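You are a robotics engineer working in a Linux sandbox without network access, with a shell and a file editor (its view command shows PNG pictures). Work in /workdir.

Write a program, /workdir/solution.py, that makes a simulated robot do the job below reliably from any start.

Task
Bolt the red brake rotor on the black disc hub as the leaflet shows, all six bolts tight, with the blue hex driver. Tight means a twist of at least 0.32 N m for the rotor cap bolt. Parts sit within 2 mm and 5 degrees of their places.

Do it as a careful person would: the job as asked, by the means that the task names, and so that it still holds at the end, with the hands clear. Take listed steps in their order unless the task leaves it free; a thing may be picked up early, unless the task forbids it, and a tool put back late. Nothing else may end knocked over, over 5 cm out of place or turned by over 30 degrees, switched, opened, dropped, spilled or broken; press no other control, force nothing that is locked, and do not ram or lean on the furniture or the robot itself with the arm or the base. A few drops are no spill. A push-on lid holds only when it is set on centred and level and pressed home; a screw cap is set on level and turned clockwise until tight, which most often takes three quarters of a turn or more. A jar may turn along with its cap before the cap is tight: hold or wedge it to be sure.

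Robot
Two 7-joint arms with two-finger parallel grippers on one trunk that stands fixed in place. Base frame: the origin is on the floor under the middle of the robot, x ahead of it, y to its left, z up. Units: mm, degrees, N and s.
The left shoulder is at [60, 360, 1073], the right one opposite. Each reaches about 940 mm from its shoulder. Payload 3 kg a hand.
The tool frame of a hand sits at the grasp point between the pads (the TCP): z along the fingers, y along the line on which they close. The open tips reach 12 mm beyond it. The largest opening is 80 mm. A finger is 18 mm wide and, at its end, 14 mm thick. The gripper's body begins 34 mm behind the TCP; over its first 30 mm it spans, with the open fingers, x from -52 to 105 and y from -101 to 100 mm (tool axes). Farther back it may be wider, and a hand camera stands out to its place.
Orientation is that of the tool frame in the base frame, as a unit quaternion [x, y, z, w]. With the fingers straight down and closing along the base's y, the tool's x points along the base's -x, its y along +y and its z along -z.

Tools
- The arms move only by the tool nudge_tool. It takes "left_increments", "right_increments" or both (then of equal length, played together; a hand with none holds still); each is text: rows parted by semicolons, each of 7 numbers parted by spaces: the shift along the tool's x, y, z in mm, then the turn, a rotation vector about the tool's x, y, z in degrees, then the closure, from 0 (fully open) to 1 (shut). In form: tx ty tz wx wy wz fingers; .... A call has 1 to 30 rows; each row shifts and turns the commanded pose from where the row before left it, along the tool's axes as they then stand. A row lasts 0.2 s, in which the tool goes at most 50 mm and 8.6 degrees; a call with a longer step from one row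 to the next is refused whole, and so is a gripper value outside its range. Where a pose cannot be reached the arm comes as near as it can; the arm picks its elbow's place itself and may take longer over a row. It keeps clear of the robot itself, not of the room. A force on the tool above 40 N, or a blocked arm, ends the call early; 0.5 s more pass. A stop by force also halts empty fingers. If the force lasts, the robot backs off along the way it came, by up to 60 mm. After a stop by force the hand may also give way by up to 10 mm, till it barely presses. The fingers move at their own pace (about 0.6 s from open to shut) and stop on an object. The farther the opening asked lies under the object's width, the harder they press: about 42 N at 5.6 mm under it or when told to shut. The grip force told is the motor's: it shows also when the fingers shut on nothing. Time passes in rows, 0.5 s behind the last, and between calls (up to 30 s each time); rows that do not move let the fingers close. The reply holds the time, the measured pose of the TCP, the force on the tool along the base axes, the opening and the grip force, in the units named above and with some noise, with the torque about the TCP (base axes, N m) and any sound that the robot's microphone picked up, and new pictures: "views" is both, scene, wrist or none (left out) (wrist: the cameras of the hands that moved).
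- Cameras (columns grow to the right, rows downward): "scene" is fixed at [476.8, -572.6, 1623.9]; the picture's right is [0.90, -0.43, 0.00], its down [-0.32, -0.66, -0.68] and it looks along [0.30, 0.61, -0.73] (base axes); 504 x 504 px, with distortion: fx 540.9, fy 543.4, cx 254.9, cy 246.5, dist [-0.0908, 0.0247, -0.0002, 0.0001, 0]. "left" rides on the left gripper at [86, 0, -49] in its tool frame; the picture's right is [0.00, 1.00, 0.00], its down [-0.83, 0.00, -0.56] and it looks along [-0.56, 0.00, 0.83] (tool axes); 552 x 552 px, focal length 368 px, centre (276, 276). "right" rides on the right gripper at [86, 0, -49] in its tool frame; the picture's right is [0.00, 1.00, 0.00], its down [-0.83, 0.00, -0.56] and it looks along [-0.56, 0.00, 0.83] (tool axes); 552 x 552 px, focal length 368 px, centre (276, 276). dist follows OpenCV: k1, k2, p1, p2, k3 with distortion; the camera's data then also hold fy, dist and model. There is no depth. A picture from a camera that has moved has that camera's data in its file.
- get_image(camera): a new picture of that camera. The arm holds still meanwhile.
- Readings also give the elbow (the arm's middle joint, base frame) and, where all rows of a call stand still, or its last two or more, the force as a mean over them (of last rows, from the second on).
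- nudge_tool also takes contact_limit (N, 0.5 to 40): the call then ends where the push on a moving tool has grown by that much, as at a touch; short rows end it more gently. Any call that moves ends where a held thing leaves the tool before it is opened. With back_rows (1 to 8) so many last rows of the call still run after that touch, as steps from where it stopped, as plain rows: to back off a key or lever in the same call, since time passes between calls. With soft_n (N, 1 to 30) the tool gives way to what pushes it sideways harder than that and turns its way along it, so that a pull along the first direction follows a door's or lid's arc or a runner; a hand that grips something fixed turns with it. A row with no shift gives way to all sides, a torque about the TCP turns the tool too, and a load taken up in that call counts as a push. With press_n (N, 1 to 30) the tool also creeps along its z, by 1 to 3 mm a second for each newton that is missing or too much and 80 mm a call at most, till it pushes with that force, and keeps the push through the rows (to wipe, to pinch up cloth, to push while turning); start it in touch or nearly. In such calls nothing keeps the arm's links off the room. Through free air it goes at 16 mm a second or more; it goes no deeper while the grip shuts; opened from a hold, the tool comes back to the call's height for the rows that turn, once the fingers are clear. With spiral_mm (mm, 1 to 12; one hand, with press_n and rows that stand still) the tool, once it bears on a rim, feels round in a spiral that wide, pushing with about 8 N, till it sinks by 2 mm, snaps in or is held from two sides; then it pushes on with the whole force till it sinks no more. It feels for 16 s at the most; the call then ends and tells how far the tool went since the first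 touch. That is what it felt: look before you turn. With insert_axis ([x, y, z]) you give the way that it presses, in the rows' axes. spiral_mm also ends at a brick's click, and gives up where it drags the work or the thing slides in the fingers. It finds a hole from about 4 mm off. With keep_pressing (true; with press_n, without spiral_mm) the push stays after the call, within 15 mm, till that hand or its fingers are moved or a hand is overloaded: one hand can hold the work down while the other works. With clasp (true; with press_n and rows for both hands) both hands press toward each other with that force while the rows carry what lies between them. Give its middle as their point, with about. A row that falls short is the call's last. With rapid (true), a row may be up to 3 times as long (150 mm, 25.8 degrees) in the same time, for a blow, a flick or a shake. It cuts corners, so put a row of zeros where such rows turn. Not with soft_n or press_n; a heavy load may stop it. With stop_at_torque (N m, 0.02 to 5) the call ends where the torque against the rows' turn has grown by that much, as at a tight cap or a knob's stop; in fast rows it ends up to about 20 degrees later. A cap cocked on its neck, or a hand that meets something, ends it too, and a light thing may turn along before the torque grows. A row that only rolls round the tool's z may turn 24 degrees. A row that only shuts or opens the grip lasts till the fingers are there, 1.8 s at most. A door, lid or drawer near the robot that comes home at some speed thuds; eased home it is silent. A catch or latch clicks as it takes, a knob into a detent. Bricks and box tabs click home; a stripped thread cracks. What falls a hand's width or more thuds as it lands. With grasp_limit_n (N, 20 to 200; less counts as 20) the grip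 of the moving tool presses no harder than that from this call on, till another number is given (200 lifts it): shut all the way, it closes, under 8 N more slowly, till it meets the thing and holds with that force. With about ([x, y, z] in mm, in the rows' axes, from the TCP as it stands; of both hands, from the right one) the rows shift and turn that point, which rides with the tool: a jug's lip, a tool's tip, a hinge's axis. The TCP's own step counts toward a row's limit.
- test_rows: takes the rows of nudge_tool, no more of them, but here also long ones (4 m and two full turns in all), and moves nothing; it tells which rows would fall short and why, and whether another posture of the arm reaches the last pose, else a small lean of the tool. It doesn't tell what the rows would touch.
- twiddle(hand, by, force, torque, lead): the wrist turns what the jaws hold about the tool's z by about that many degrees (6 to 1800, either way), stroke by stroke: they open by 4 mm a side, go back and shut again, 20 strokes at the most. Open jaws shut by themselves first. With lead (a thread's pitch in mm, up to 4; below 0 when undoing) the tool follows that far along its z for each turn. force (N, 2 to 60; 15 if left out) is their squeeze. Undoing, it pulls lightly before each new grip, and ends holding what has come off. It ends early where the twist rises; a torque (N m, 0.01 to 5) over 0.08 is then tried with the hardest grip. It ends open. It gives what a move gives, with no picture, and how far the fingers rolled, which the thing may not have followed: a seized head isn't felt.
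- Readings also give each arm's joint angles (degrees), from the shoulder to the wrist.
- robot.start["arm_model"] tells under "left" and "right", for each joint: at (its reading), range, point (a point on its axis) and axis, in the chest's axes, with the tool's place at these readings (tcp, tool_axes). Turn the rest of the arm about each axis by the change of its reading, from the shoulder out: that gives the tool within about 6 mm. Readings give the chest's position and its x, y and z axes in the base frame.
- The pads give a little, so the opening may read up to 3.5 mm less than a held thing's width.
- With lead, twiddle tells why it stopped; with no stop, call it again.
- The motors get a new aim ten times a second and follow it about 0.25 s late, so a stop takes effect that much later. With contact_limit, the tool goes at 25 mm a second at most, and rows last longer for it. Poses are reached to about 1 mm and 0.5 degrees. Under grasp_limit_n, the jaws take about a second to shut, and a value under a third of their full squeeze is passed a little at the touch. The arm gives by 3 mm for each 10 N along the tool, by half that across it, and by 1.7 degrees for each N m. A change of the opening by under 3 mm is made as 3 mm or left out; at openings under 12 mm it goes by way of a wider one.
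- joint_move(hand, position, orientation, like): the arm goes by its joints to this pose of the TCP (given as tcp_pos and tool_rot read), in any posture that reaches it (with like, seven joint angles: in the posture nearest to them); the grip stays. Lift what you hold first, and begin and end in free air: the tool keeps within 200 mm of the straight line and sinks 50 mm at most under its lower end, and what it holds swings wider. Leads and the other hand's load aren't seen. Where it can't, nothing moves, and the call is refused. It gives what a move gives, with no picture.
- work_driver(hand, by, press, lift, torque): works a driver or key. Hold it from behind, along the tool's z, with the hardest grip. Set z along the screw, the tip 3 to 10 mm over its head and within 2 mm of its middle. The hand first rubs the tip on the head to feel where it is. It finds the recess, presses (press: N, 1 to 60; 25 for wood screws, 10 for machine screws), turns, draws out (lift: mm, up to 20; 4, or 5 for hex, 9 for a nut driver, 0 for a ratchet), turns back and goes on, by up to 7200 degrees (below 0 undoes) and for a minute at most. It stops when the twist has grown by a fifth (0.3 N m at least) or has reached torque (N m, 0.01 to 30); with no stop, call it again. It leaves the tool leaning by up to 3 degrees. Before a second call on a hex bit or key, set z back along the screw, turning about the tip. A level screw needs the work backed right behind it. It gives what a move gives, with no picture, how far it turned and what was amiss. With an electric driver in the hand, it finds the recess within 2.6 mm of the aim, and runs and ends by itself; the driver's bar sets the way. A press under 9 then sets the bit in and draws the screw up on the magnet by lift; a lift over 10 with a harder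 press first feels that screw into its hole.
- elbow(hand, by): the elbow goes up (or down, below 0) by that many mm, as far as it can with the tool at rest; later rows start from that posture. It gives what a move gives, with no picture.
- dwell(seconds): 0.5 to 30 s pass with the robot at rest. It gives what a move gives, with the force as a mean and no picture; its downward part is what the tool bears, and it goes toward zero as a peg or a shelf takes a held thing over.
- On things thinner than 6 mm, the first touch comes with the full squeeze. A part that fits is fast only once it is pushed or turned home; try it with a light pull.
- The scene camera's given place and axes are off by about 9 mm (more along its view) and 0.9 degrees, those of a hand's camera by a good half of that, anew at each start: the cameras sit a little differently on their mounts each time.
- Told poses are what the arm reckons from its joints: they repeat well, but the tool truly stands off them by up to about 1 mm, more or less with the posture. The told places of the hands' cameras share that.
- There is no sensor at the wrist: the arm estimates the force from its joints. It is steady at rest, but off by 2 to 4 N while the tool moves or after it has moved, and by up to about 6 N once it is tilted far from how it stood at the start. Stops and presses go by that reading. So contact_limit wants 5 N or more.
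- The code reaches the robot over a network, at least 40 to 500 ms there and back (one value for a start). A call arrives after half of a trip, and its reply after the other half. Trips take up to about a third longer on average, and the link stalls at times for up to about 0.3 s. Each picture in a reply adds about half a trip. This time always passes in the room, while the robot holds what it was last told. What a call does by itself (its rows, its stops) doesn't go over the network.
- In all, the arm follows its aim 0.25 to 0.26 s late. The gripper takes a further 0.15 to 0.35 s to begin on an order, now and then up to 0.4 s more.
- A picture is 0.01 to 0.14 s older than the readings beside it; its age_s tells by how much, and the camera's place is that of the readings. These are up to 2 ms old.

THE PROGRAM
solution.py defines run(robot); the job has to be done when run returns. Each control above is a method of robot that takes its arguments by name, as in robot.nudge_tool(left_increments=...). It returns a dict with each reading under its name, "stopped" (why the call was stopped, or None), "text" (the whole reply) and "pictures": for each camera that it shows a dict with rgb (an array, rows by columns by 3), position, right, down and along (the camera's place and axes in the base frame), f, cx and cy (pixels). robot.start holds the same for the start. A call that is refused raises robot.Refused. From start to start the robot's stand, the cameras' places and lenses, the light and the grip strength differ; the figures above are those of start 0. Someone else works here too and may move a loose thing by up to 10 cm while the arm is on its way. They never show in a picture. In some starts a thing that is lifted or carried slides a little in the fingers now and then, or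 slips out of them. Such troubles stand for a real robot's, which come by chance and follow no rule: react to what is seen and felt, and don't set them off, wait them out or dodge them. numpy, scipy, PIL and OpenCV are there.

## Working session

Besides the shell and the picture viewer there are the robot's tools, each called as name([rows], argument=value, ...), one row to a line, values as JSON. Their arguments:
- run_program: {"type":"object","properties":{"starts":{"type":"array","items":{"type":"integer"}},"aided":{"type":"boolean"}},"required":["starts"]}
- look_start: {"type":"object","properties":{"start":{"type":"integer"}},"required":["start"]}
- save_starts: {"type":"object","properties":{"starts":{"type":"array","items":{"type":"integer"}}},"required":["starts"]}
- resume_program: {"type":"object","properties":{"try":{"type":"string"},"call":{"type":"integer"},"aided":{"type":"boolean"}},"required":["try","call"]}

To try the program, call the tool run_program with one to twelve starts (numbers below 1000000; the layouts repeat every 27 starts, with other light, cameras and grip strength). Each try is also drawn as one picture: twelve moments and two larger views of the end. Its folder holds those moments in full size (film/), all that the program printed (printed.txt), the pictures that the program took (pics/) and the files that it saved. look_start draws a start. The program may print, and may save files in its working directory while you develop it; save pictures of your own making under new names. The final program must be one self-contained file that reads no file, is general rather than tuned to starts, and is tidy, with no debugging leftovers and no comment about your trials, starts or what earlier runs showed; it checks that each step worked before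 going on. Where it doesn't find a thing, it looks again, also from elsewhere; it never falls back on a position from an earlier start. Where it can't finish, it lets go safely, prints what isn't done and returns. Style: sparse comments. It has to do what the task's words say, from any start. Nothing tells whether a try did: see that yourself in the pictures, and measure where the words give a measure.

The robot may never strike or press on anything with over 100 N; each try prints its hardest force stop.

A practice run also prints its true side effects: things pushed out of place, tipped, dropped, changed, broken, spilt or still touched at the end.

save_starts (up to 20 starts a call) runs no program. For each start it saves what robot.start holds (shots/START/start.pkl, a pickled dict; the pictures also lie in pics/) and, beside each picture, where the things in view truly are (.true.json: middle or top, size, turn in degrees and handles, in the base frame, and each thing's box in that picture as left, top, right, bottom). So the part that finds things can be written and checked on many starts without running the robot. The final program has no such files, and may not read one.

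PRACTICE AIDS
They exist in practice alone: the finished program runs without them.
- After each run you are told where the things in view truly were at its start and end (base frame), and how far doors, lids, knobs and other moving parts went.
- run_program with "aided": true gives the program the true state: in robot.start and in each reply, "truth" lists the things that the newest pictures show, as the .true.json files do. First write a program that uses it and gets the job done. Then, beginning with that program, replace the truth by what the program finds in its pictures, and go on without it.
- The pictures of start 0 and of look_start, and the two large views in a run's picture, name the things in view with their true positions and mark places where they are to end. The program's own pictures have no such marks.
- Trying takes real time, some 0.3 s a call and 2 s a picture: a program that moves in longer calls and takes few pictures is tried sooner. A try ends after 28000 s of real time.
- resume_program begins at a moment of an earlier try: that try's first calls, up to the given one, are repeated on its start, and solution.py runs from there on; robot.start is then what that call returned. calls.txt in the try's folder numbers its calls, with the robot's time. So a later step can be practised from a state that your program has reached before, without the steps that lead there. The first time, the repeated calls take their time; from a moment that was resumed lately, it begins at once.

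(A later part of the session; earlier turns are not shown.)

```bash
cd /workdir; cat dev/c_parts.py dev/d_arm.py
```

```text
# ---------------------------------------------------------------- the parts

HOLE_RADIUS = 22.0
HOLES = -3.0 + 60 * np.arange(6)

# Rotor: the origin is the middle of its top face. A window is given by radius and the angles of its two sides.
WINDOW = np.array([[29.5, -15, 14], [31, -19.2, 19.6], [34, -18.7, 23.7], [36, -17.8, 25.9], [39, -16.1, 29.5],
                   [42, -14.5, 32.5], [45, -12.7, 35.7], [48, -11.1, 38.4], [51, -9.2, 41.3], [54, -7.5, 43.9],
                   [57, -5.6, 46.6], [60, -3.9, 48.8], [62, -2.5, 48.6], [63, 0, 46]])
WINDOWS = [np.vstack([polar(WINDOW[:, 0], WINDOW[:, 2]), polar(63, np.arange(42, 0, -4)),
                      polar(WINDOW[::-1, 0], WINDOW[::-1, 1]), polar(29.5, np.arange(-10, 14, 5))]) @ rot('z', a)
           for a in range(0, 360, 60)]
ROTOR = ([Edge(w, 'red', wall=2) for w in WINDOWS]
         + [Edge(circle(65.2, n=90), 'red'), Edge(circle(79.7, n=90), 'light', wall=0.8)]
         + [Edge(circle(2.4, polar(69 if k % 2 else 74.5, 10 * k, -0.3)), 'dark', step=2.5) for k in range(36)])
SPOKES, PANES = (np.vstack([polar(rows[:, 0], rows[:, 1:].mean(1) + a) for a in range(first, 360, 60)])
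                 for rows, first in ((WINDOW[1:-2:2], 30), (WINDOW[3:-3:2], 0)))
RED = 'crimsonness', 0.65
ROTOR_SKETCH = [(np.vstack([SPOKES, circle(25, n=12), circle(64, n=18)]), RED, True),
                (np.vstack([PANES, circle(8, n=6), circle(72, n=18)]), RED, False)]
PEG_HEIGHT = 30.0

# Hub: the origin is on its axis, level with the tops of the six bosses.
HUB_HEIGHT, UNDER_FLANGE = 121.0, -21.6
CAP = [Solid(cylinder(9.45, 4.8, 9.8), 'light', 2)]
FLANGES = [Solid(cylinder(29, z, z + 3.3), 'dark') for z in (UNDER_FLANGE, -71.5)]
HUB_BODY = CAP + FLANGES
HUB_HOLES = [Edge(circle(2.3, polar(HOLE_RADIUS, a)), 'dark', step=1.5) for a in HOLES]


def find_hub(view, centre, half, z):
    step, score = 2.0, 0
    for height, outer, inner, weight in ((-19, 27, 0, 1), (-70, 27, 0, 1), (9, 7, 0, -.7), (0, 21, 14, .7),
                                         (-19, 42, 34, -1), (-70, 42, 34, -1)):
        image = np.multiply(*view.plan('black', vec(centre[0], centre[1], z + height), half + 44, step))
        ring = stencil([(circle(outer), 1), (circle(inner), 0)], outer + 2, step, 0)
        score = score + weight * correlate(image, ring / ring.sum())
    score, p = peak(score, vec(centre[0], centre[1], z), step)
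    return Pose(p) if score > 1.0 else None


def fit_hub(views, guess):
    body = fit(HUB_BODY, views, guess, (0, 1, 2), (9, 6, 4, 2.5))

    def hole_contrast(yaw):
        holes = body.p + polar(HOLE_RADIUS, HOLES + yaw)[:, None]
        return sum(np.median(v.sample('log', v.project(holes + circle(3.5, n=12))), 1).sum()
                   - v.sample('log', v.project(holes + circle(1, n=6))).mean(1).sum() for v in views)

    yaw = max(np.arange(-30, 30), key=hole_contrast)
    return fit(HUB_BODY + HUB_HOLES, views, upright(body.p, yaw), reaches=(3, 2, 2))


# Rack: the origin is the middle of its top face; it runs along its y.
RACK_HEIGHT = 18.0
SLOTS = [vec(y=y) for y in range(70, -71, -28)]
RACK = [Solid(box((-7.1, 7.1), (-81.8, 81.8), (-RACK_HEIGHT, 0)), 'wood', 3)]


def head_at(top):
    return Edge(circle(4.0, top - UP * 0.7), 'cool', step=1.2)


# Bolt: the origin is the middle of the head's top.
HEAD_HEIGHT, BOLT_LENGTH = 5.0, 13.0
HEAD = [head_at(vec())]
RECESS = [Edge(circle(2.2, vec(z=-0.3)), 'dark', step=0.8)]
SHANK = [Solid(cylinder(2.35, 1.25 - BOLT_LENGTH, -6), 'cool', 0.5)]
# A loose bolt's rims and sides as points and tangents, about its middle, with y toward the camera.
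RIMS = (3.95, 6.3, 15), (2.2, 6.5, 30), (3.95, 1.5, 15), (2.1, -6.4, 30)
BOLT_OUTLINE = np.array([(polar(r, a, z), polar(1, a + 90)) for r, z, step in RIMS for a in np.arange(7.5, 360, step)]
                        + [(vec(side * (4 if z > 1.5 else 2.35), 0, z), UP)
                           for side in (1, -1) for z in np.arange(-5.3, 6)])


def head_shows(views, top):
    return mean_match(HEAD, views, fit(HEAD, views, Pose(top), (0, 1), (3, 2))) > 0.62


def fit_loose_bolt(views, middle):
    """Gives a score and the bolt's pose. Steel mirrors its surroundings, so any change across the outline counts."""
    points, tangents = BOLT_OUTLINE[:, 0], BOLT_OUTLINE[:, 1]

    def inside(q):
        return (abs(q[..., 2]) < 6.5) & (level(q) < np.where(q[..., 2] > 1.5, 3.9, 2.05))

    def cost(x):
        centres, axes, score = middle + x[:3].T, polar(np.sin(x[3]), x[4], np.cos(x[3])), 0
        for view in views:
            eye = unit(view.camera().p - middle)
            side = unit(np.cross(eye, axes))
            R = np.stack([side, np.cross(axes, side), axes], 1)
            uv, onward = (view.project(q @ R + centres[:, None]) for q in (points, points + tangents))
            across, eye = unit(onward - uv)[..., ::-1] * [1, -1], (R @ eye)[:, None]
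            a, b = (cv2.remap(view.channel('colour'), np.float32(uv + k * across), None, cv2.INTER_LINEAR)
                    for k in (1, -1))
            hidden = np.any([inside(points + step * eye) for step in (0.5, 2, 4, 7)], 0)
            change = np.minimum(2 * np.linalg.norm(a - b, axis=2), 1) - 0.45
            score += np.sum(change * ~hidden * np.linalg.norm(np.cross(tangents, eye), axis=2), 1) / len(views)
        return -score

    rests = (0, 1), (70, 80), (70, 80), (40, 90), (90, 140), (179, 180)
    fits = (evolve(cost, [(-5, 5)] * 3 + [np.radians(tilts), (0, 360)], 32, seed) for seed, tilts in enumerate(rests))
    found = min(fits, key=lambda result: result.fun)
    R = rot('z', found.x[4]) @ rot('y', np.degrees(found.x[3]))
    return -found.fun, Pose(middle + found.x[:3], R) @ Pose(UP * BOLT_LENGTH / 2)


def find_rack(view, centre, half, board):
    middle, step, found = vec(centre[0], centre[1], board + RACK_HEIGHT / 2), 2.0, []
    image, covered = view.plan('woodness', middle, half + 108, step)
    wood = np.clip(5 * image - 0.5, 0, 1) * covered
    for yaw in range(-45, 46, 3):
        t = stencil([(oblong(32, 102), -1), (oblong(8, 82), 1)], 108, step, yaw)
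        found.append((*peak(correlate(wood, t / np.where(t > 0, t[t > 0].sum(), -t[t < 0].sum())), middle, step), yaw))
    score, p, yaw = max(found, key=lambda f: f[0])
    return upright(p + UP * RACK_HEIGHT / 2, yaw) if score > 0.55 else None


# Driver: the origin is the middle of the handle, which runs along its x. Block: the origin is the mouth of its hole.
def rounded_box(x, y, z, r):
    ball = np.vstack([circle(r * np.cos(a), vec(z=r * np.sin(a)), 16) for a in np.radians(np.arange(-90, 91, 22.5))])
    return box((r - x, x - r), (r - y, y - r), (r - z, z - r))[:, None] + ball


TIP = vec(z=-113.7)
HANDLE = [Solid(rounded_box(38.7, 8.25, 9.35, 4.5), 'blue', 1.5)]
SHAFT = [Solid(cylinder(1.65, 0, 35), 'gloom', 1), Line((-1.75, -0.7, 0), (-1.75, 0.7, 0), (-1, 0, 0), 'gloom', 30)]
DRIVER = HANDLE + [Solid(cylinder(5, -26.5, -12), 'blue', 2), Solid(cylinder(2.1, TIP[2], -34), 'gloom', 2)]
BLUE = 'blueness', 0.45
HANDLE_SKETCH = [(box((-36, -18, 0, 18, 36), (-6, 6), (-7, 7)), BLUE, True)]
BLOCK_HEIGHT = 39.5
BLOCK = [Solid(box((-15.9, 15.9), (-15.9, 15.9), (-BLOCK_HEIGHT, 0)), 'wood', 3)]


def fit_fallen_driver(views, middle):
    """Finds the handle by its colour, then tries the shaft all round it."""
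    handle = hunt(views, HANDLE_SKETCH, middle, 25, 180, 100)
    poses = [fit(DRIVER, views, handle @ Pose(vec(), rot('x', a)), FREE, (10, 6, 4, 2)) for a in range(0, 360, 15)]
    scores = {pose: mean_match(DRIVER, views, pose) for pose in poses if np.linalg.norm(pose.p - handle.p) < 15}
    dbg('fallen', scores and max(scores, key=scores.get), max(scores.values(), default=0))  #D
    return max(scores, key=scores.get) if max(scores.values(), default=0) > 0.45 else None


def shaft_end(view, handle):
    """Follows the dark shaft outward; gives how far its end lies off the model's tip, along the handle."""
    along = np.arange(25, -35, -0.25)
    light = view.sample('log', view.project(handle(TIP + box(along, (-1.2, 0, 1.2), [0])))).reshape(-1, 3).min(1)
    return along[np.argmax(light > np.median(light[:40]) + 0.5)] + 1.75


def tip_shows(view, handle):
    """Whether the picture is dark at the tip, and light beyond it and to both sides."""
    light = view.sample('log', view.project(handle(TIP + [vec(0.5), vec(-3.3), vec(0, 3), vec(0, -3)])))
    return light[1:].min() > light[0] + 0.5


# ---------------------------------------------------------------- the arms

REACH, WRIST, KNUCKLE, ROLLS = 709.0, 207.0, 88.0, (-112, 195)
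FINGERTIP, PAD_HEEL = 12.0, vec(-9, 0, -4.75)
GRIP_WIDTHS = {'hub': (30, 46), 'rotor': (14.8, 19.8), 'bolt': (4.3, 9.3), 'driver': (14.5, 19.5),
               'fallen part': (0.6, 22)}
# Boxes in the tool frame: the palm, the block on its back, the camera, the wrist and its knob.
HAND = [((-22, 22), (-104, 104), (-112, -34)), ((-52, 0), (-18, 18), (-85, -38)), ((0, 105), (-15, 15), (-104, -38)),
        ((-44, 44), (-44, 44), (-400, -100)), ((-75, -20), (-75, -20), (-150, -105))]
CORNERS = np.vstack([box(xs, ys, zs[1:]) for xs, ys, zs in HAND])


def hand_pose(p, yaw, pitch=0.0):
    """Fingers down. At yaw 0 the camera is on the robot's side; a pitch swings the fingers away from the camera."""
    return Pose(p, rot('z', yaw) @ rot('y', -pitch) @ DOWN)


def gap(boxes, points):
    return min(np.linalg.norm(points - np.clip(points, *np.transpose(b)), axis=1).min(initial=999) for b in boxes)


def swept(boxes):
    """The room that these boxes of the tool take on their way in along the fingers."""
    return [(xs, ys, (-400, zs[1])) for xs, ys, zs in boxes]


def fingers(opening):
    return [((-9.2, 9.2), sorted(side * (opening / 2 + np.array(ys))), (-34, front)) for side in (1, -1)
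            for ys, front in (((0, 14.5), FINGERTIP), ((8, 30), -4))]


def hand_clearance(tool, points):
    return gap(swept(HAND), tool.inverse()(points))


def finger_clearance(tool, opening, points):
    return gap(swept(fingers(opening)), tool.inverse()(points))


def fingertips(tool, opening):
    return tool(box((-9, 9), np.outer((1, -1), (opening / 2, opening / 2 + 14)).ravel(), [FINGERTIP]))


def lowest_fingertip(tool, opening):
    return fingertips(tool, opening)[:, 2].min()


class Arm:
    def __init__(self, robot, side):
        self.robot, self.side, self.hand = robot, side, 1 if side == 'right' else -1
        self.shoulder = robot.start['chest position'] + vec(60, -360 * self.hand)
        self.closure, self.opening, self.floor, self.holds, self.mount = 0.0, 80.0, 988.0, None, np.zeros(6)
        self.load, self.parking = vec(), hand_pose(vec(400, -400 * self.hand, 1150), 0)
        self.read(robot.start)
        self.aim = self.source = self.pose

    def read(self, reply):
        names = 'tcp_pos', 'tool_rot', 'gripper_width', 'ft_force', 'torque'
        p, quaternion, self.width, self.force, torque = (reply[f'{self.side}_{name}'] for name in names)
        self.pose = Pose(p, Rotation.from_quat(quaternion).as_matrix())
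        self.twist = -self.pose.R[:, 2] @ torque

    def spare(self, pose):
        """How much farther the arm could stretch at this pose."""
        x, y, z = pose.inverse()(self.shoulder) + vec(z=WRIST)
        return REACH - np.hypot(z, np.hypot(x, y) - KNUCKLE)

    def sags(self, pose):
        """With the fingers nearly level and pointing away, the wrist's knuckle hangs down to the table."""
        return pose.R[:, 2] @ unit((pose.p - self.shoulder) * [1, 1, 0]) > 0.75

    def split(self, pose):
        """Place, lean (a rotation vector) and yaw, the yaw unwound to the wrist's range."""
        lean = unit(np.cross(pose.R[:, 2], UP)) * np.degrees(np.arccos(np.clip(-pose.R[2, 2], -1, 1)))
        azimuth = bearing(pose.p - self.shoulder)
        roll = self.hand * (bearing(spin(-lean) @ -pose.R[:, 0]) - azimuth)
        return np.r_[pose.p, lean, azimuth + self.hand * (wrap(roll - 45) + 45)]

    def can_roll(self, pose):
        return ROLLS[0] <= self.hand * (self.split(pose)[6] - bearing(pose.p - self.shoulder)) <= ROLLS[1]

    def reaches(self, pose):
        return self.spare(pose) >= 0 and self.can_roll(pose)

    def yaw_at(self, place, roll):
        return bearing(place - self.shoulder) + self.hand * roll

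    def leaned(self, pose, pivot):
        """The pose, swung about the pivot toward the shoulder until the arm reaches it."""
        axis = unit(np.cross(UP, self.shoulder - pivot))
        for angle in np.arange(0, 45, 0.25):
            swung = Pose(pivot, spin(axis * angle)) @ pose.moved(-pivot)
            if self.spare(swung) >= 0:
                return swung
        raise Trouble(f'out of the {self.side} arm\'s reach')

    def increments(self, rows):
        texts = (' '.join(f'{v:.4f}' for v in (*row, self.closure)) for row in rows)
        return {f'{self.side}_increments': '; '.join(texts)}

    def send(self, rows, **options):
        """Runs the rows; tells whether one of the stops that were asked for ended them."""
        reply = self.robot.nudge_tool(**self.increments(rows), **options)
        self.read(reply)
        stop, short = reply['stopped'] or '', 'out of reach' in reply['text']
        if stop or short:
            self.aim = self.pose
        if self.holds and (np.clip(self.width, *GRIP_WIDTHS[self.holds]) != self.width or 'left the tool' in stop):
            lost, self.holds = self.holds, None
            raise Trouble(f'the {lost} is not in the fingers')
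        if stop and 'asked' not in stop and 'left the tool' not in stop and 'contact_limit' not in options:
            raise Trouble(f'the {self.side} hand was {stop}')
        if short:
            raise Stuck(f'the {self.side} arm falls short')
        return bool(stop)

    def path(self, goals, mm, degrees):
        """Poses in small steps from the aim through the goals, and the rows that lead to them."""
        poses, start = [self.aim], self.split(self.aim)
        for end in map(self.split, goals):
            step = end - start
            n = int(np.ceil(max(np.linalg.norm(step[:3]) / mm, np.linalg.norm(step[3:]) / degrees) - 1e-3))
            poses += [Pose(s[:3], spin(s[3:6]) @ rot('z', s[6]) @ DOWN) for s in np.linspace(start, end, n + 1)[1:]]
            start = end
        steps = [a.inverse() @ b for a, b in zip(poses, poses[1:])]
        return poses, [[*step.p, *Rotation.from_matrix(step.R).as_rotvec(degrees=True)] for step in steps]

    def go(self, *goals, mm=45.0, degrees=8.0, hold=0, **options):
        poses, rows = self.path(goals, mm, degrees)
        rows += [[0] * 6] * hold
        for first in range(0, len(rows), 30):
            self.aim = poses[min(first + 30, len(poses) - 1)]
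            if self.send(rows[first:first + 30], **options):
                return True
        return False

    def raised(self, pose):
        """The pose drawn back along the fingers, or lifted if they lie flat, until hand and load clear everything."""
        hanging = np.vstack([CORNERS, vec(z=FINGERTIP), self.load if self.holds else vec()])
        back = -pose.R[:, 2] if pose.tilt < 45 else UP
        return self.leaned(pose.moved(back / back[2] * max(0, self.floor - pose(hanging)[:, 2].min())), pose.p)

    def travel(self, goal, **options):
        try:
            self.go(self.raised(self.aim), self.raised(goal), goal, **options)
        except Stuck:
            self.unwind()
            self.go(self.raised(goal), goal, **options)

    def unwind(self):
        """Rises as far as it can, then goes by its joints to the parking place, in the posture that it began with."""
        with suppress(Stuck):
            self.go(self.raised(self.aim), self.raised(self.aim).moved(UP * 60), mm=10)
        self.read(self.robot.joint_move(hand=self.side, position=self.parking.p.tolist(), orientation=[0, 1, 0, 0],
                                        like=list(self.robot.start[f'{self.side}_joint angles'])))
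        self.aim = self.pose

    def manages(self, *goals):
        """Asks the robot whether the arm can travel to these poses in turn."""
        stations = [pose for goal in goals for pose in (self.raised(goal), goal, self.raised(goal))]
        _, rows = self.path([self.raised(self.aim), *stations[:-1]], 150, 35)
        return len(rows) <= 30 and self.robot.test_rows(**self.increments(rows))['text'].startswith('every row')

    def correct(self):
        """Takes half of the measured miss into the aim; the other half is the joints' friction."""
        turn = Rotation.from_matrix(self.pose.R @ self.aim.R.T).as_rotvec(degrees=True)
        self.aim = self.aim.moved((self.pose.p - self.aim.p) / 2, turn / 2)

    def settle(self, goal):
        for _ in range(3):
            self.go(goal, mm=4, hold=2)
            if level(self.pose.p - goal.p) < 0.4:
                break
            self.correct()

    def roll(self, angle, pivot, step, before=(), after=0, **options):
        """Turns about the tool's z through a point of the tool, clockwise as seen from above."""
        n = int(np.ceil(abs(angle) / min(step, max(8, 100 / (level(pivot) + 0.1)))))
        self.aim = self.aim @ Pose(pivot + vec(z=sum(before)), rot('z', angle)) @ Pose(-pivot)
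        rows = [[0, 0, z, 0, 0, 0] for z in before] + [[0, 0, 0, 0, 0, angle / n]] * n + [[0] * 6] * after
        return self.send(rows, about=pivot.round(2).tolist(), **options)

    def touch(self, goal, mm=1.0, limit=5, slack=2):
        """Goes toward the goal until something is in the way; tells whether something is."""
        way = unit(goal.p - self.aim.p)
        for _ in range(3):
            before = self.pose.p
            if not self.go(goal, mm=mm, contact_limit=limit) or (self.pose.p - before) @ way < 1:
                break
        return (goal.p - self.pose.p) @ way > slack

    def ease(self, lift=0.0):
        """Stops pressing down."""
        self.go(Pose([*self.aim.p[:2], self.pose.p[2] + lift], self.aim.R))

    def open(self, width):
        self.closure, self.opening, self.holds = 1 - width / 80, width, None
        self.go(hold=1)

    def shut(self, name, points):
        self.closure = 1.0
        self.go(hold=1)
        self.holds, self.source, self.load = name, self.pose, self.pose.inverse()(points)
        self.go(hold=1)

    def let_go(self):
        """Sets what the hand holds down where it was taken, and opens."""
        if self.holds:
            self.travel(self.leaned(self.source.moved(UP * 60), self.source.p), mm=25, hold=2)
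            self.touch(self.source.moved(-UP), 2, 7)
        self.open(self.opening)

    def look(self):
        view = View(self.robot.get_image(camera=self.side)['pictures'][self.side], self.pose.p, self.mount, self.width)
        self.pose = view.tool
        self.correct()
        return view

    def vantage(self, target, distance, roll=0.0, pitch=0.0):
        R = hand_pose(target, self.yaw_at(target, roll), pitch).R
        return self.leaned(Pose(target - R @ CAMERA(vec(z=distance)), R), target)

    def look_at(self, *aim):
        self.travel(self.vantage(*aim), hold=2)
        return self.look()

    def look_round(self, target, distance, turns):
        views = [self.look_at(target, distance, *turn) for turn in turns]
        if not self.mount.any():
            seat_camera(views)
        return views

    def park(self):
        self.travel(self.parking)
```

```bash
cd /workdir; sed -n 1,480p dev/e_job.py
```

```text
# ---------------------------------------------------------------- the job

PLATE = [((-57, 57), (-62, 62), (-400, 400))]
LEAFLET = np.vstack([box([63 + z / 2], range(-270, 151, 15), [z - 48]) for z in range(0, 266, 15)])
SHAPES = {
    'hub': np.vstack([circle(r, vec(z=z)) for r, z in ((5, 15), (9.5, 10), (16, 4), (18, -90))]
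                     + [circle(29, vec(z=z)) for z in range(-72, 0, 11)]
                     + [box(np.linspace(-57, 57, 17), np.linspace(-62, 62, 17), [-101]) @ rot('z', -30)]),
    'rotor': np.vstack([circle(r, n=r) for r in (80, 65, 50, 35)]),
    'peg': np.vstack([cylinder(23, -20, -2), circle(12, vec(z=4))]),
    'rack': box((-7, 7), np.linspace(-82, 82, 25), (0, -10)),
    'bolt': np.vstack([cylinder(4, -HEAD_HEIGHT, 0), cylinder(2.5, -BOLT_LENGTH, -9)]),
    'driver': np.vstack([box(range(-39, 40, 6), (-8, 8), (-9.5, 9.5)), cylinder(5, -26, -16),
                         box([0], [0], range(-114, -9, 6))]),
    'block': np.vstack([box(*[range(-16, 17, 8)] * 2, (0, -20)), LEAFLET])}
LOOKOUTS = [(vec(), -10), (vec(0, 110), -40), (vec(0, -110), 30), (vec(100), 10), (vec(-100), 0)]
DRIVING_RANGE = 754.0
RIM_GRIPS = [hand_pose(polar(71.2, a, z), a + side) @ Pose(vec(), spin(lean))
             for z, a, side, lean in product((2, 6, 9.7), range(17, 360, 60), (90, -90), (vec(), *circle(12, n=4)))]
ORDER = (0, 120, 240, 180, 60, 300)
BOLT_GRIPS = [(least, *grip) for least in (8, 4) for grip in ((0, 0), (8, 3.5), (15, 4))]
PECKS, BESIDE = [vec(), vec(), vec(0.7), vec(-0.7)], vec(0, 7)
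STARTED, SOCKET, TIP_GAP, SAG = 10.0, 3.2, 0.8, 0.7
WOUND_BACK = 185
PINCHES = [(0, -5.5), (0, 0), (0, 5.5), (10, 0), (15, 5.5), (22, 5.5), (28, 5.5), (-20, -5.5), (-40, -5.5), (-50, -5.5)]
HANDLE_PINCHES = [Pose(vec(x) - TIP, rot('z', angle) @ rot('x', side)) @ Pose(vec(z=-6))
                  for x, angle, side in product((19, -19, 27, -27), range(0, 360, 20), (90, -90))]
SHOVES = [(*way, *hand) for way in (*product((0, 12, -12, 25, -25), (0, 3, -3)), (0, 5), (0, -5))
          for hand in product(range(0, 360, 90), (0, 8, 15, 22, 28), (15, -15, 27, -27, 39, -39))]
# The board's near right corner and its edges, and places to lay a thing down, in the rack's frame.
BOARD_CORNER, BOARD_HEIGHT = vec(-70, -110, -RACK_HEIGHT), 9.0
BOARD_EDGE = BOARD_CORNER + np.vstack([box([0], range(0, 560, 5), [0]), box(range(0, 240, 5), [0], [0])])
FREE_SPOTS = [*box((45, 30, 60), (-70, -40, -10, 20), [-RACK_HEIGHT]), vec(20, -150, -RACK_HEIGHT - BOARD_HEIGHT)]
SPIRAL = sorted((vec(1.1 * (i + j / 2), 0.95 * j) for i, j in product(range(-4, 5), repeat=2)), key=level)[:37]
PATIENCE, STEPS = 12, 60


def over_head(head, yaw, pitch, offset):
    """The fingertips end just short of a bolt head's underside; the bolt lies offset toward the camera."""
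    R = hand_pose(head, yaw, pitch).R
    depth = HEAD_HEIGHT - TIP_GAP - (9 - offset) * np.sin(np.radians(pitch))
    return Pose(head - UP * depth - R @ vec(offset, 0, FINGERTIP), R)


def seen(name, model, view, guesses, free=FLAT, reaches=(6, 4, 2.5, 2), least=0.45):
    """The model's pose in the picture, fitted from the first guess that leads to a good match, or else the best."""
    best, found = least, None
    for guess in guesses:
        pose = fit(model, [view], guess, free, reaches)
        score = match(model, [view], pose)
        if score >= best:
            best, found = score, pose
        if best > least + 0.12:
            break
    dbg('seen', name, found or pose, best if found else score, 'moved', (found or pose).p - guesses[0].p, 'tried', [g is guess for g in guesses].index(True))  #D
    if not found:
        raise Trouble(f'the {name} is not where it should be')
    return found


def around(pose):
    return [pose.moved(shift) for shift in sorted(box(*[range(-6, 7, 3)] * 2, [0]), key=level)]


def slid(view, held, droops=(0,)):
    """The poses that a held thing may have come to in the fingers, the nearest first."""
    slides = sorted(box(droops, range(-24, 25, 4), (0, 4, 8, 12, -4)), key=lambda s: np.linalg.norm(s * [3, 1, 1]))
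    return [view.tool @ Pose(vec(z=z), spin([x, y, 0])) @ held for x, y, z in slides]


def pinches_across(rod, spots, bite):
    """Pinches of a rod at these distances from its tip, which is its origin, each with a merit."""
    for spot, skew, (pitch, x) in product(spots, range(-180, 180, 15), PINCHES):
        R = hand_pose(rod.p, bearing(-rod.R[:, 2]) + skew, pitch).R
        merit = -spots.index(spot) - 3 * abs(R[:, 1] @ rod.R[:, 2]) - abs(pitch) / 20
        yield Pose(rod(UP * spot) - R @ vec(x, 0, bite), R), merit


def bolt_pinches(rod):
    return pinches_across(rod, (10.5, 6.5), 8.5)


def driver_pinches(rod):
    for grip in HANDLE_PINCHES:
        if (pick := rod @ grip).R[2, 2] < -0.85:
            yield pick, 10 - abs(grip.p[0]) / 4 - pick.tilt / 10
    for bite in (5, 9):
        yield from pinches_across(rod, (50, 35, 70, 20, 10), bite)


def bolt_stances(toward_tip):
    """Turns of the hand that stand the held bolt upright, or nearly so."""
    pitch = np.degrees(np.arctan2(toward_tip[0], toward_tip[2]))
    leans = (0, 5, 9, 13) if abs(toward_tip[1]) < 0.05 and -95 < pitch < 55 else ()
    return [hand_pose(vec(), 0, pitch - np.sign(pitch) * lean).R for lean in leans]


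def driver_stances(toward_tip):
    """With the fingers closed along the shaft, the hand on its side stands the driver upright."""
    return [rot('x', -90 * np.sign(toward_tip[1]))] if abs(toward_tip[1]) > 0.99 else []


# A fallen rod: the openings to take it and to let it sink home, how deep it is set in, and its best pinch.
Rod = namedtuple('Rod', 'name pinches stances gape release depth spot turn')
FALLEN_BOLT = Rod('bolt', bolt_pinches, bolt_stances, 17, 17, 4, 10.5, 0)
FALLEN_DRIVER = Rod('driver', driver_pinches, driver_stances, 30, 60, 28, -TIP[2], 90)


class Job:
    def __init__(self, robot):
        self.left, self.right = Arm(robot, 'left'), Arm(robot, 'right')
        self.at, self.board, self.home, self.first_hole = {}, None, None, None
        self.surveyed = self.mounted = self.inspected = self.bolt_can_wait = False
        self.slots, self.heights, self.tight, self.layings_made = list(SLOTS), [], 0, 0
        self.taken = self.place = self.bolt = self.handle = self.tip = None

    def next_step(self):
        due, started = 3 if self.tight < 3 else 6, len(self.heights)
        driving = self.surveyed and self.tight < due <= started
        if self.right.holds == 'driver':
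            return self.tighten if driving and abs(self.handle.p[0]) < 13 else self.return_driver
        if not self.surveyed:
            return self.survey
        if self.tight == 6 and not self.inspected:
            return self.inspect
        if self.at['driver'].R[2, 2] < 0.94:
            return self.recover_driver
        if not self.mounted and self.hub_is_covered():
            return self.put_rotor_back
        if not self.mounted:
            return self.mount_rotor if self.room_for_hub(self.at['hub'].p) > -5 else self.move_hub
        if self.right.holds:
            return self.start_bolt
        if driving or abs(wrap(self.at['driver'].yaw - self.home.yaw, 180)) > 20:
            return self.take_driver
        if started + len(self.slots) < 6 and not (self.slots and self.bolt_can_wait):
            return self.recover_bolt
        return self.take_bolt if started < 6 else None

    def empty_slots(self):
        return [slot for slot in SLOTS[::-1] if all(level(slot - other) > 1 for other in self.slots)]

    def heads(self):
        return ([self.at['rack'](slot) + UP * HEAD_HEIGHT for slot in self.slots]
                + [self.hole(number, height) for number, height in enumerate(self.heights)])

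    def obstacles(self, *without):
        things = [pose(SHAPES[name]) for name, pose in self.at.items() if name not in without]
        return np.vstack(things + [circle(4, head, 8) for head in self.heads()])

    def above_ground(self, points):
        """The least height of these points over the board or, beside it, over the table."""
        off_board = np.any(self.at['rack'].inverse()(points)[:, :2] < BOARD_CORNER[:2] - 2, 1)
        return np.min(points[:, 2] - self.board + BOARD_HEIGHT * off_board)

    def room(self, tool, opening, points):
        """The margin by which the hand clears these points and the ground, here and on its way."""
        way = [tool.moved(UP * z) for z in ((0,) if tool.tilt < 45 else (0, 30, 60, 90))]
        body = min(*(hand_clearance(t, points) - 3 for t in way), self.above_ground(tool(CORNERS)))
        return min(body - 3, finger_clearance(tool, opening, points) - 1)

    # ------------------------------------------------------------ finding

    def seek(self, name, arm, centre, find, measure):
        """Looks round centre from one side after another, until a close look bears out what was found."""
        views = []
        for shift, roll in LOOKOUTS:
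            views.append(arm.look_at(centre + shift, 380, roll))
            guess = find(views, centre + shift)
            pose = guess and measure(guess)
            if pose:
                self.at[name] = pose
                dbg(name, pose)  #D
                return pose
        raise Trouble(f'the {name} was not found')

    def seek_colour(self, name, arm, centre, mark, size, measure):
        def find(views, at):
            return len(views) > 1 and densest(views[-2:], mark, size, vec(at[0], at[1], centre[2]), (240, 240, 72))

        return self.seek(name, arm, centre, find, measure)

    def look_closely(self, p, distance, *without):
        """Four pictures of a point, from the sides where there is room for the hand and nothing is in the way."""
        arm, others = self.right, self.obstacles(*without)

        def serves(aim):
            tool, sight = arm.vantage(*aim), [((-8, 8), (-8, 8), (0, aim[1] - 20))]
            return self.room(tool, arm.opening, others) > 5 and gap(sight, (tool @ CAMERA).inverse()(others)) > 0

        sides = (filter(serves, ((p, distance + d, roll, pitch) for d in (0, 60, 120) for pitch in (0, 20)))
                 for roll in range(-100, 190, 10))
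        aims = [aim for side in sides if (aim := next(side, None))]
        dbg('aims', [a[1:] for a in aims[::3]])  #D
        return [arm.look_at(*aims[i]) for i in np.linspace(0, len(aims) - 1, min(4, len(aims)), dtype=int)]

    def calibrated(self, arm, model, views, guess):
        before = arm.mount.copy()
        pose = fit(model, views, guess, reaches=(8, 5, 3, 2), calibrate=True)
        dbg('cal', arm.mount, [match(model, [v], pose) for v in views])  #D
        if match(model, views, pose) > 0.5:
            return pose
        arm.mount[:] = before

    def locate_rotor(self, arm, centre, distance, turns):
        def measure(guess):
            views = arm.look_round(guess.p, distance, turns)
            guess = densest(views, RED, 30, guess.p, (48, 48, 48))
            guess = guess and hunt(views, ROTOR_SKETCH, guess.p, 30, 80, 40)
            dbg('hunted', guess)  #D
            if self.board is None or self.mounted:
                return guess and self.calibrated(arm, ROTOR, views, upright(guess.p, guess.yaw))
            if guess:
                facing = sorted(views, key=lambda v: unit(guess.p - v.camera().p) @ guess.R[:, 2])[:2]
                pose = fit(ROTOR, facing, guess, FREE)
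                return pose if match(ROTOR, facing, pose) > 0.45 else None

        return self.seek_colour('rotor', arm, centre, RED, 30, measure)

    def locate_rack(self, centre):
        def measure(guess):
            views = self.right.look_round(guess.p, 240, ((0, 15), (-50,), (60,)))
            guess = find_rack(views[0], guess.p, 30, self.board)
            guess = guess and fit(RACK, views[:1], guess, FLAT, (10, 6))
            if 'rack' not in self.at:
                return guess and self.calibrated(self.right, RACK, views, guess)
            pose = guess and fit(RACK, views, guess, FLAT)
            if pose and match(RACK, views, pose) > 0.4:
                self.slots += [slot for slot in self.empty_slots() if head_shows(views, pose(slot) + UP * HEAD_HEIGHT)]
                return pose

        return self.seek('rack', self.right, centre,
                         lambda views, at: find_rack(views[-1], at, 220, self.board), measure)

    def locate_driver(self, centre):
        def measure(guess):
            if guess.p[2] > self.board + 80:
                views = self.right.look_round(guess.p, 190, ((70,), (10,)))
                guess = densest(views, BLUE, 15, guess.p, (40, 40, 40)) or guess
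                guess = fit(HANDLE, views, hunt(views, HANDLE_SKETCH, guess.p, 25, 0, 100), reaches=(10, 6, 3, 2))
                dbg('handle', guess, match(HANDLE, views, guess))  #D
                if match(HANDLE, views, guess) > 0.5 and abs(guess(TIP)[2] - self.board) < 8:
                    return guess
            views = self.look_closely(guess.p, 220, 'driver')
            guess = densest(views, BLUE, 15, guess.p, (40, 40, 40))
            return guess and fit_fallen_driver(views, guess.p)

        return self.seek_colour('driver', self.right, centre, BLUE, 15, measure)

    def locate_bolt(self):
        """Looks on the board and the rotor for glints that are no known bolt, then closely at the brightest."""
        rack, rotor = self.at['rack'], self.at['rotor']
        grid = rack(box(np.arange(-110, 170, 2.5), np.arange(-280, 360, 2.5), np.r_[-24:12:3, 108:117:3]))
        radius = level(grid - rotor.p)
        grid = grid[np.where(grid[:, 2] > rotor.p[2], (radius > 15) & (radius < 82), radius > 70)]
        for head in self.heads():
            grid = grid[level(grid - head) > 9]
        for shift in (vec(), vec(0, -130), vec(0, 130), vec(0, -250)):
            middle = vec(*(rack.p + rotor.p)[:2] / 2, self.board) + shift
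            views = [self.right.look_at(middle, 320, roll) for roll in (-70, -10, 70, 140)]
            for _ in range(2):
                glints = np.sort([view.sample('glint', view.project(grid)) for view in views], 0)[1:].prod(0)
                p = grid[np.argmax(glints)]
                if glints.max() < 0.05 ** 3:
                    break
                score, bolt = fit_loose_bolt(self.look_closely(p, 140), p)
                dbg('glint', p, glints.max() ** (1 / 3), 'score', score, bolt(vec(z=-6.5)), bolt.R[:, 2])  #D
                if score > 8 and all(np.linalg.norm(bolt.p - head) > 7 for head in self.heads()):
                    return bolt
                grid = grid[np.linalg.norm(grid - p, axis=1) > 10]
        raise Trouble('a bolt was not found')

    def measure_hub(self, arm, guess):
        views = [arm.look_at(guess.p, 170, roll, 8) for roll in (-30, 30)]
        pose, square = fit_hub(views, guess), self.at['rack'].yaw - 30
        pose = upright(pose.p, square + wrap(pose.yaw - square, 60))
        dbg('hub', pose, match(HUB_HOLES, views, pose), match(HUB_BODY, views, pose))  #D
        return pose if match(HUB_HOLES, views, pose) > 0.45 else None

    def locate_hub(self, arm, centre):
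        z = self.board + HUB_HEIGHT
        return self.seek('hub', arm, vec(centre[0], centre[1], z - 40),
                         lambda views, at: find_hub(views[-1], at, 130, z), lambda guess: self.measure_hub(arm, guess))

    def locate_assembly(self):
        hub = self.at['hub']
        rotor = self.locate_rotor(self.right, hub.p, 190, ((10, 15), (-60,), (90,), (170,)))
        self.at['rotor'] = upright(rotor.p, hub.yaw + wrap(rotor.yaw - hub.yaw, 60))
        self.at['hub'] = self.at['rotor'].moved(-2 * UP)

    def hub_is_covered(self):
        offset = self.at['rotor'].p - self.at['hub'].p if 'hub' in self.at else vec(np.inf)
        return level(offset) < 90 and offset[2] > -25

    def survey(self):
        for arm in (self.left, self.right):
            if arm.holds != 'bolt':
                arm.let_go()
            arm.park()
            if not arm.holds:
                arm.open(68)
        if self.mounted:
            self.locate_assembly()
        else:
            rotor = self.locate_rotor(self.left, vec(720, 130, 870), 235, ((0, 12), (-50,), (50,)))
            self.board = self.at.setdefault('peg', rotor).p[2] - PEG_HEIGHT
            self.left.floor = self.right.floor = self.board + HUB_HEIGHT + 38
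            self.left.park()
        rack = self.locate_rack(vec(700, -170, self.board))
        driver = self.locate_driver(vec(rack.p[0] + 80, rack.p[1], self.board + 60))
        self.home = self.home or driver
        self.at.setdefault('block', upright(driver(TIP) + UP * BLOCK_HEIGHT, rack.yaw))
        if not self.hub_is_covered():
            self.locate_hub(self.right, self.at['hub'].p if 'hub' in self.at else (rotor.p + rack.p) / 2 + vec(30))
        self.surveyed = True

    # ------------------------------------------------------------ the hub

    def room_for_plate(self, p):
        swing, others = polar(8, bearing(p - self.right.shoulder)), self.obstacles('hub')
        return min(gap(PLATE, upright(at, self.at['hub'].yaw + 30).inverse()(others)) for at in (p, p + swing))

    def room_for_hub(self, p):
        """The least margin of the hub at p: to the driver's upright reach, the other things and the board's edge."""
        rack = self.at['rack']
        return min(DRIVING_RANGE - level(p - self.right.shoulder), min(level(p - rack(slot)) for slot in SLOTS) - 128,
                   level(p - self.at['block'].p) - 125, rack.inverse()(p)[0] + 42)

    def move_hub(self):
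        hub = self.at['hub']
        places = [p for p in hub.p + box(np.arange(-240, 121, 3), np.arange(-150, 151, 3), [0])
                  if DRIVING_RANGE - 50 < level(p - self.right.shoulder) < DRIVING_RANGE]
        margins = [min(self.room_for_hub(p), self.room_for_plate(p) - 5, 10) for p in places]
        margin, place = max(zip(margins, places), key=lambda pair: pair[0] - 0.01 * level(pair[1] - hub.p))
        dbg('place', place, margin)  #D
        if margin < -2:
            raise Trouble('there is no room for the hub within reach')
        corners = [hub.p + (place - hub.p) * share for share in (0.5, vec(1, 0), vec(0, 1))]
        corner = max(corners, key=lambda corner: min(self.room_for_plate(p) for end in (hub.p, place)
                                                     for p in np.linspace(corner, end, 6, endpoint=False)))
        self.carry_hub(hub, [corner, place])

    def carry_hub(self, hub, stations):
        """The hub is too heavy to pinch, so it hangs by its flange on the heels of the pads."""
        arm, others = self.right, self.obstacles('hub')

        def hook(yaw):
            R = hand_pose(hub.p, yaw, 40).R
            return Pose(hub.p + polar(-13.5, yaw, UNDER_FLANGE - 2.5) - R @ PAD_HEEL, R)

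        yaw = max((arm.yaw_at(hub.p, roll) for roll in (0, -20, 20, -40, 40)),
                  key=lambda yaw: min(hand_clearance(hook(yaw), others), 15, arm.spare(hook(yaw).moved(UP * 30))))
        ahead = polar(1, yaw)
        arm.open(80)
        arm.travel(hook(yaw) @ Pose(vec(z=-45)), hold=2)
        hub = seen('hub', FLANGES, arm.look(), [hub], (0, 1, 2), least=0.2)
        grip = hook(yaw)
        if arm.touch(grip, 3, 8):
            raise Trouble('the fingers met the hub')
        arm.settle(grip)
        try:
            arm.open(38)
            unloaded, grip = arm.force[2], grip.moved(3 * ahead)
            arm.go(grip.moved(UP * 2), grip.moved(UP * 28), mm=2, hold=3)
            dbg('borne', unloaded - arm.force[2], arm.width)  #D
            if arm.width > GRIP_WIDTHS['hub'][1] or unloaded - arm.force[2] < 12:
                raise Trouble('the hub does not hang on the fingers')
            arm.holds = 'hub'
            for station in stations:
                if arm.touch(grip.moved(station - hub.p + 21 * ahead + UP * 28), 5, 9, slack=6):
                    raise Trouble('the hub met something')
        finally:
            arm.holds = None
            self.set_hub_down(Pose([*arm.aim.p[:2], grip.p[2]], grip.R), ahead)
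        self.at['hub'] = hub.moved(stations[-1] - hub.p)

    def set_hub_down(self, grip, ahead):
        """The hub hangs aslant and lands on its far edge; the hand comes back with it as it rights itself."""
        arm = self.right
        free = grip.moved(-28 * ahead - UP)
        if arm.pose.p[2] > grip.p[2] + 8:
            arm.go(grip.moved(UP * 22), grip.moved(UP * 8 - 24 * ahead), mm=1.5)
        arm.settle(free)
        for _ in range(3):
            if arm.pose.p[2] > free.p[2] + 1.5:
                arm.correct()
                arm.go(free, hold=2)
        arm.open(80)
        if arm.touch(free @ Pose(vec(z=-45)), 4, 7):
            raise Trouble('the fingers do not come free of the hub')

    # ------------------------------------------------------------ the rotor

    def take_rotor(self, seat):
        """Takes the rotor by its brake track, between two spokes; gives its pose in the hand."""
        arm, rotor, others = self.left, self.at['rotor'], self.obstacles('rotor')

        def merit(grip):
            pick, place = rotor @ grip, seat @ grip
            if not (arm.reaches(pick) and arm.reaches(place)) or lowest_fingertip(pick, 28) < self.board - 1:
                return -np.inf
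            room = min(self.room(pick, 28, others), self.room(place, 28, others), 12)
            return room - 0.02 * level(pick.p - arm.shoulder) - grip.p[2] - 2 * grip.tilt - 100 * (room < 0)

        arm.open(28)
        grips = sorted(RIM_GRIPS, key=merit, reverse=True)
        grip = next((g for g in grips if merit(g) > -100 and arm.manages(rotor @ g, seat @ g)), None)
        dbg('grip', grip, grip and merit(grip), merit(grips[0]))  #D
        if not grip:
            raise Trouble('there is no room for the hand at the rotor')
        arm.travel(rotor @ grip.moved(UP * 30), hold=2)
        rotor = seen('rotor', ROTOR, arm.look(), around(rotor), FREE)
        if arm.touch(rotor @ grip, 4, 8):
            raise Trouble('the fingers met the rotor')
        arm.shut('rotor', rotor(circle(80)))
        arm.go(arm.aim.moved(rotor.R[:, 2] * 20), mm=4)
        return grip.inverse()

    def carry_rotor(self, target):
        """Sets the rotor down at the target, turned as little as its six holes allow; gives the pose aimed at."""
        arm, yaw = self.left, self.at['rotor'].yaw
        seat = upright(target.p, yaw + wrap(target.yaw - yaw, 60))
        held = self.take_rotor(seat)
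        arm.travel((seat @ held.inverse()).moved(UP * 30), mm=25, degrees=5, hold=2)
        for height in (6, 4.5):
            view = arm.look()
            held = view.tool.inverse() @ seen('rotor', ROTOR, view, slid(view, held, (0, -5, 5)), FREE)
            arm.go((seat @ held.inverse()).moved(UP * height), mm=3, hold=2, contact_limit=7)
        arm.touch((seat @ held.inverse()).moved(-UP * 4), 0.6, 6)
        rest = arm.pose(held.p)[2] - seat.p[2]
        dbg('set', rest, arm.pose @ held)  #D
        if rest > 3.5:
            raise Trouble('the rotor does not come to rest')
        arm.ease()
        arm.open(27)
        arm.go(arm.aim.moved(UP * 25), mm=5)
        return seat

    def put_rotor_back(self):
        self.right.park()
        self.carry_rotor(self.at['peg'])
        self.surveyed = False

    def mount_rotor(self):
        arm, hub = self.left, self.at['hub']
        self.right.park()
        hub = self.at['hub'] = self.measure_hub(arm, hub) or self.locate_hub(arm, hub.p)
        if self.room_for_hub(hub.p) < -8:
            raise Trouble('the hub stands badly for the work')
        seat = self.carry_rotor(hub.moved(2 * UP))
        views = [arm.look_at(hub.p, 190, roll, 5) for roll in (-30, 30)]
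        turned = [fit(ROTOR, views, seat.moved(0, UP * angle)) for angle in range(-30, 30, 5)]
        rotor = fit(ROTOR, views, max(turned, key=lambda pose: match(ROTOR, views, pose)), FREE)
        cap = fit(CAP, views, hub, (0, 1))
        dbg('mounted', rotor, match(ROTOR, views, rotor), cap, match(CAP, views, cap), hub)  #D
        if match(ROTOR, views, rotor) < 0.45 or np.linalg.norm(rotor.p - cap.p - 2 * UP) > 1.2 or rotor.tilt > 1.5:
            raise Trouble('the rotor is not seated')
        if abs(wrap(rotor.yaw - hub.yaw, 60)) > 2:
            raise Trouble('the rotor has turned off the holes')
        self.at['rotor'], self.mounted = rotor, True
        self.first_hole = min(HOLES, key=lambda a: abs(wrap(hub.yaw + a - self.at['rack'].yaw + 90)))
        arm.park()
        self.locate_assembly()

    # ------------------------------------------------------------ the bolts

    def hole(self, number, height=0.0):
        """A point over one of the holes, that high above the rotor."""
        return self.at['rotor'](polar(HOLE_RADIUS, self.first_hole + ORDER[number], height))

    def see_rotor(self, view):
        turned = [self.at['rotor'].moved(0, UP * angle) for angle in (0, -3, 3, -6, 6)]
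        self.at['rotor'] = seen('rotor', ROTOR, view, turned, LEVEL, least=0.42)

    def see_rack(self, view):
        model = RACK + [head_at(slot + UP * HEAD_HEIGHT) for slot in self.slots]
        self.at['rack'] = seen('rack', model, view, around(self.at['rack']), least=0.4)
```

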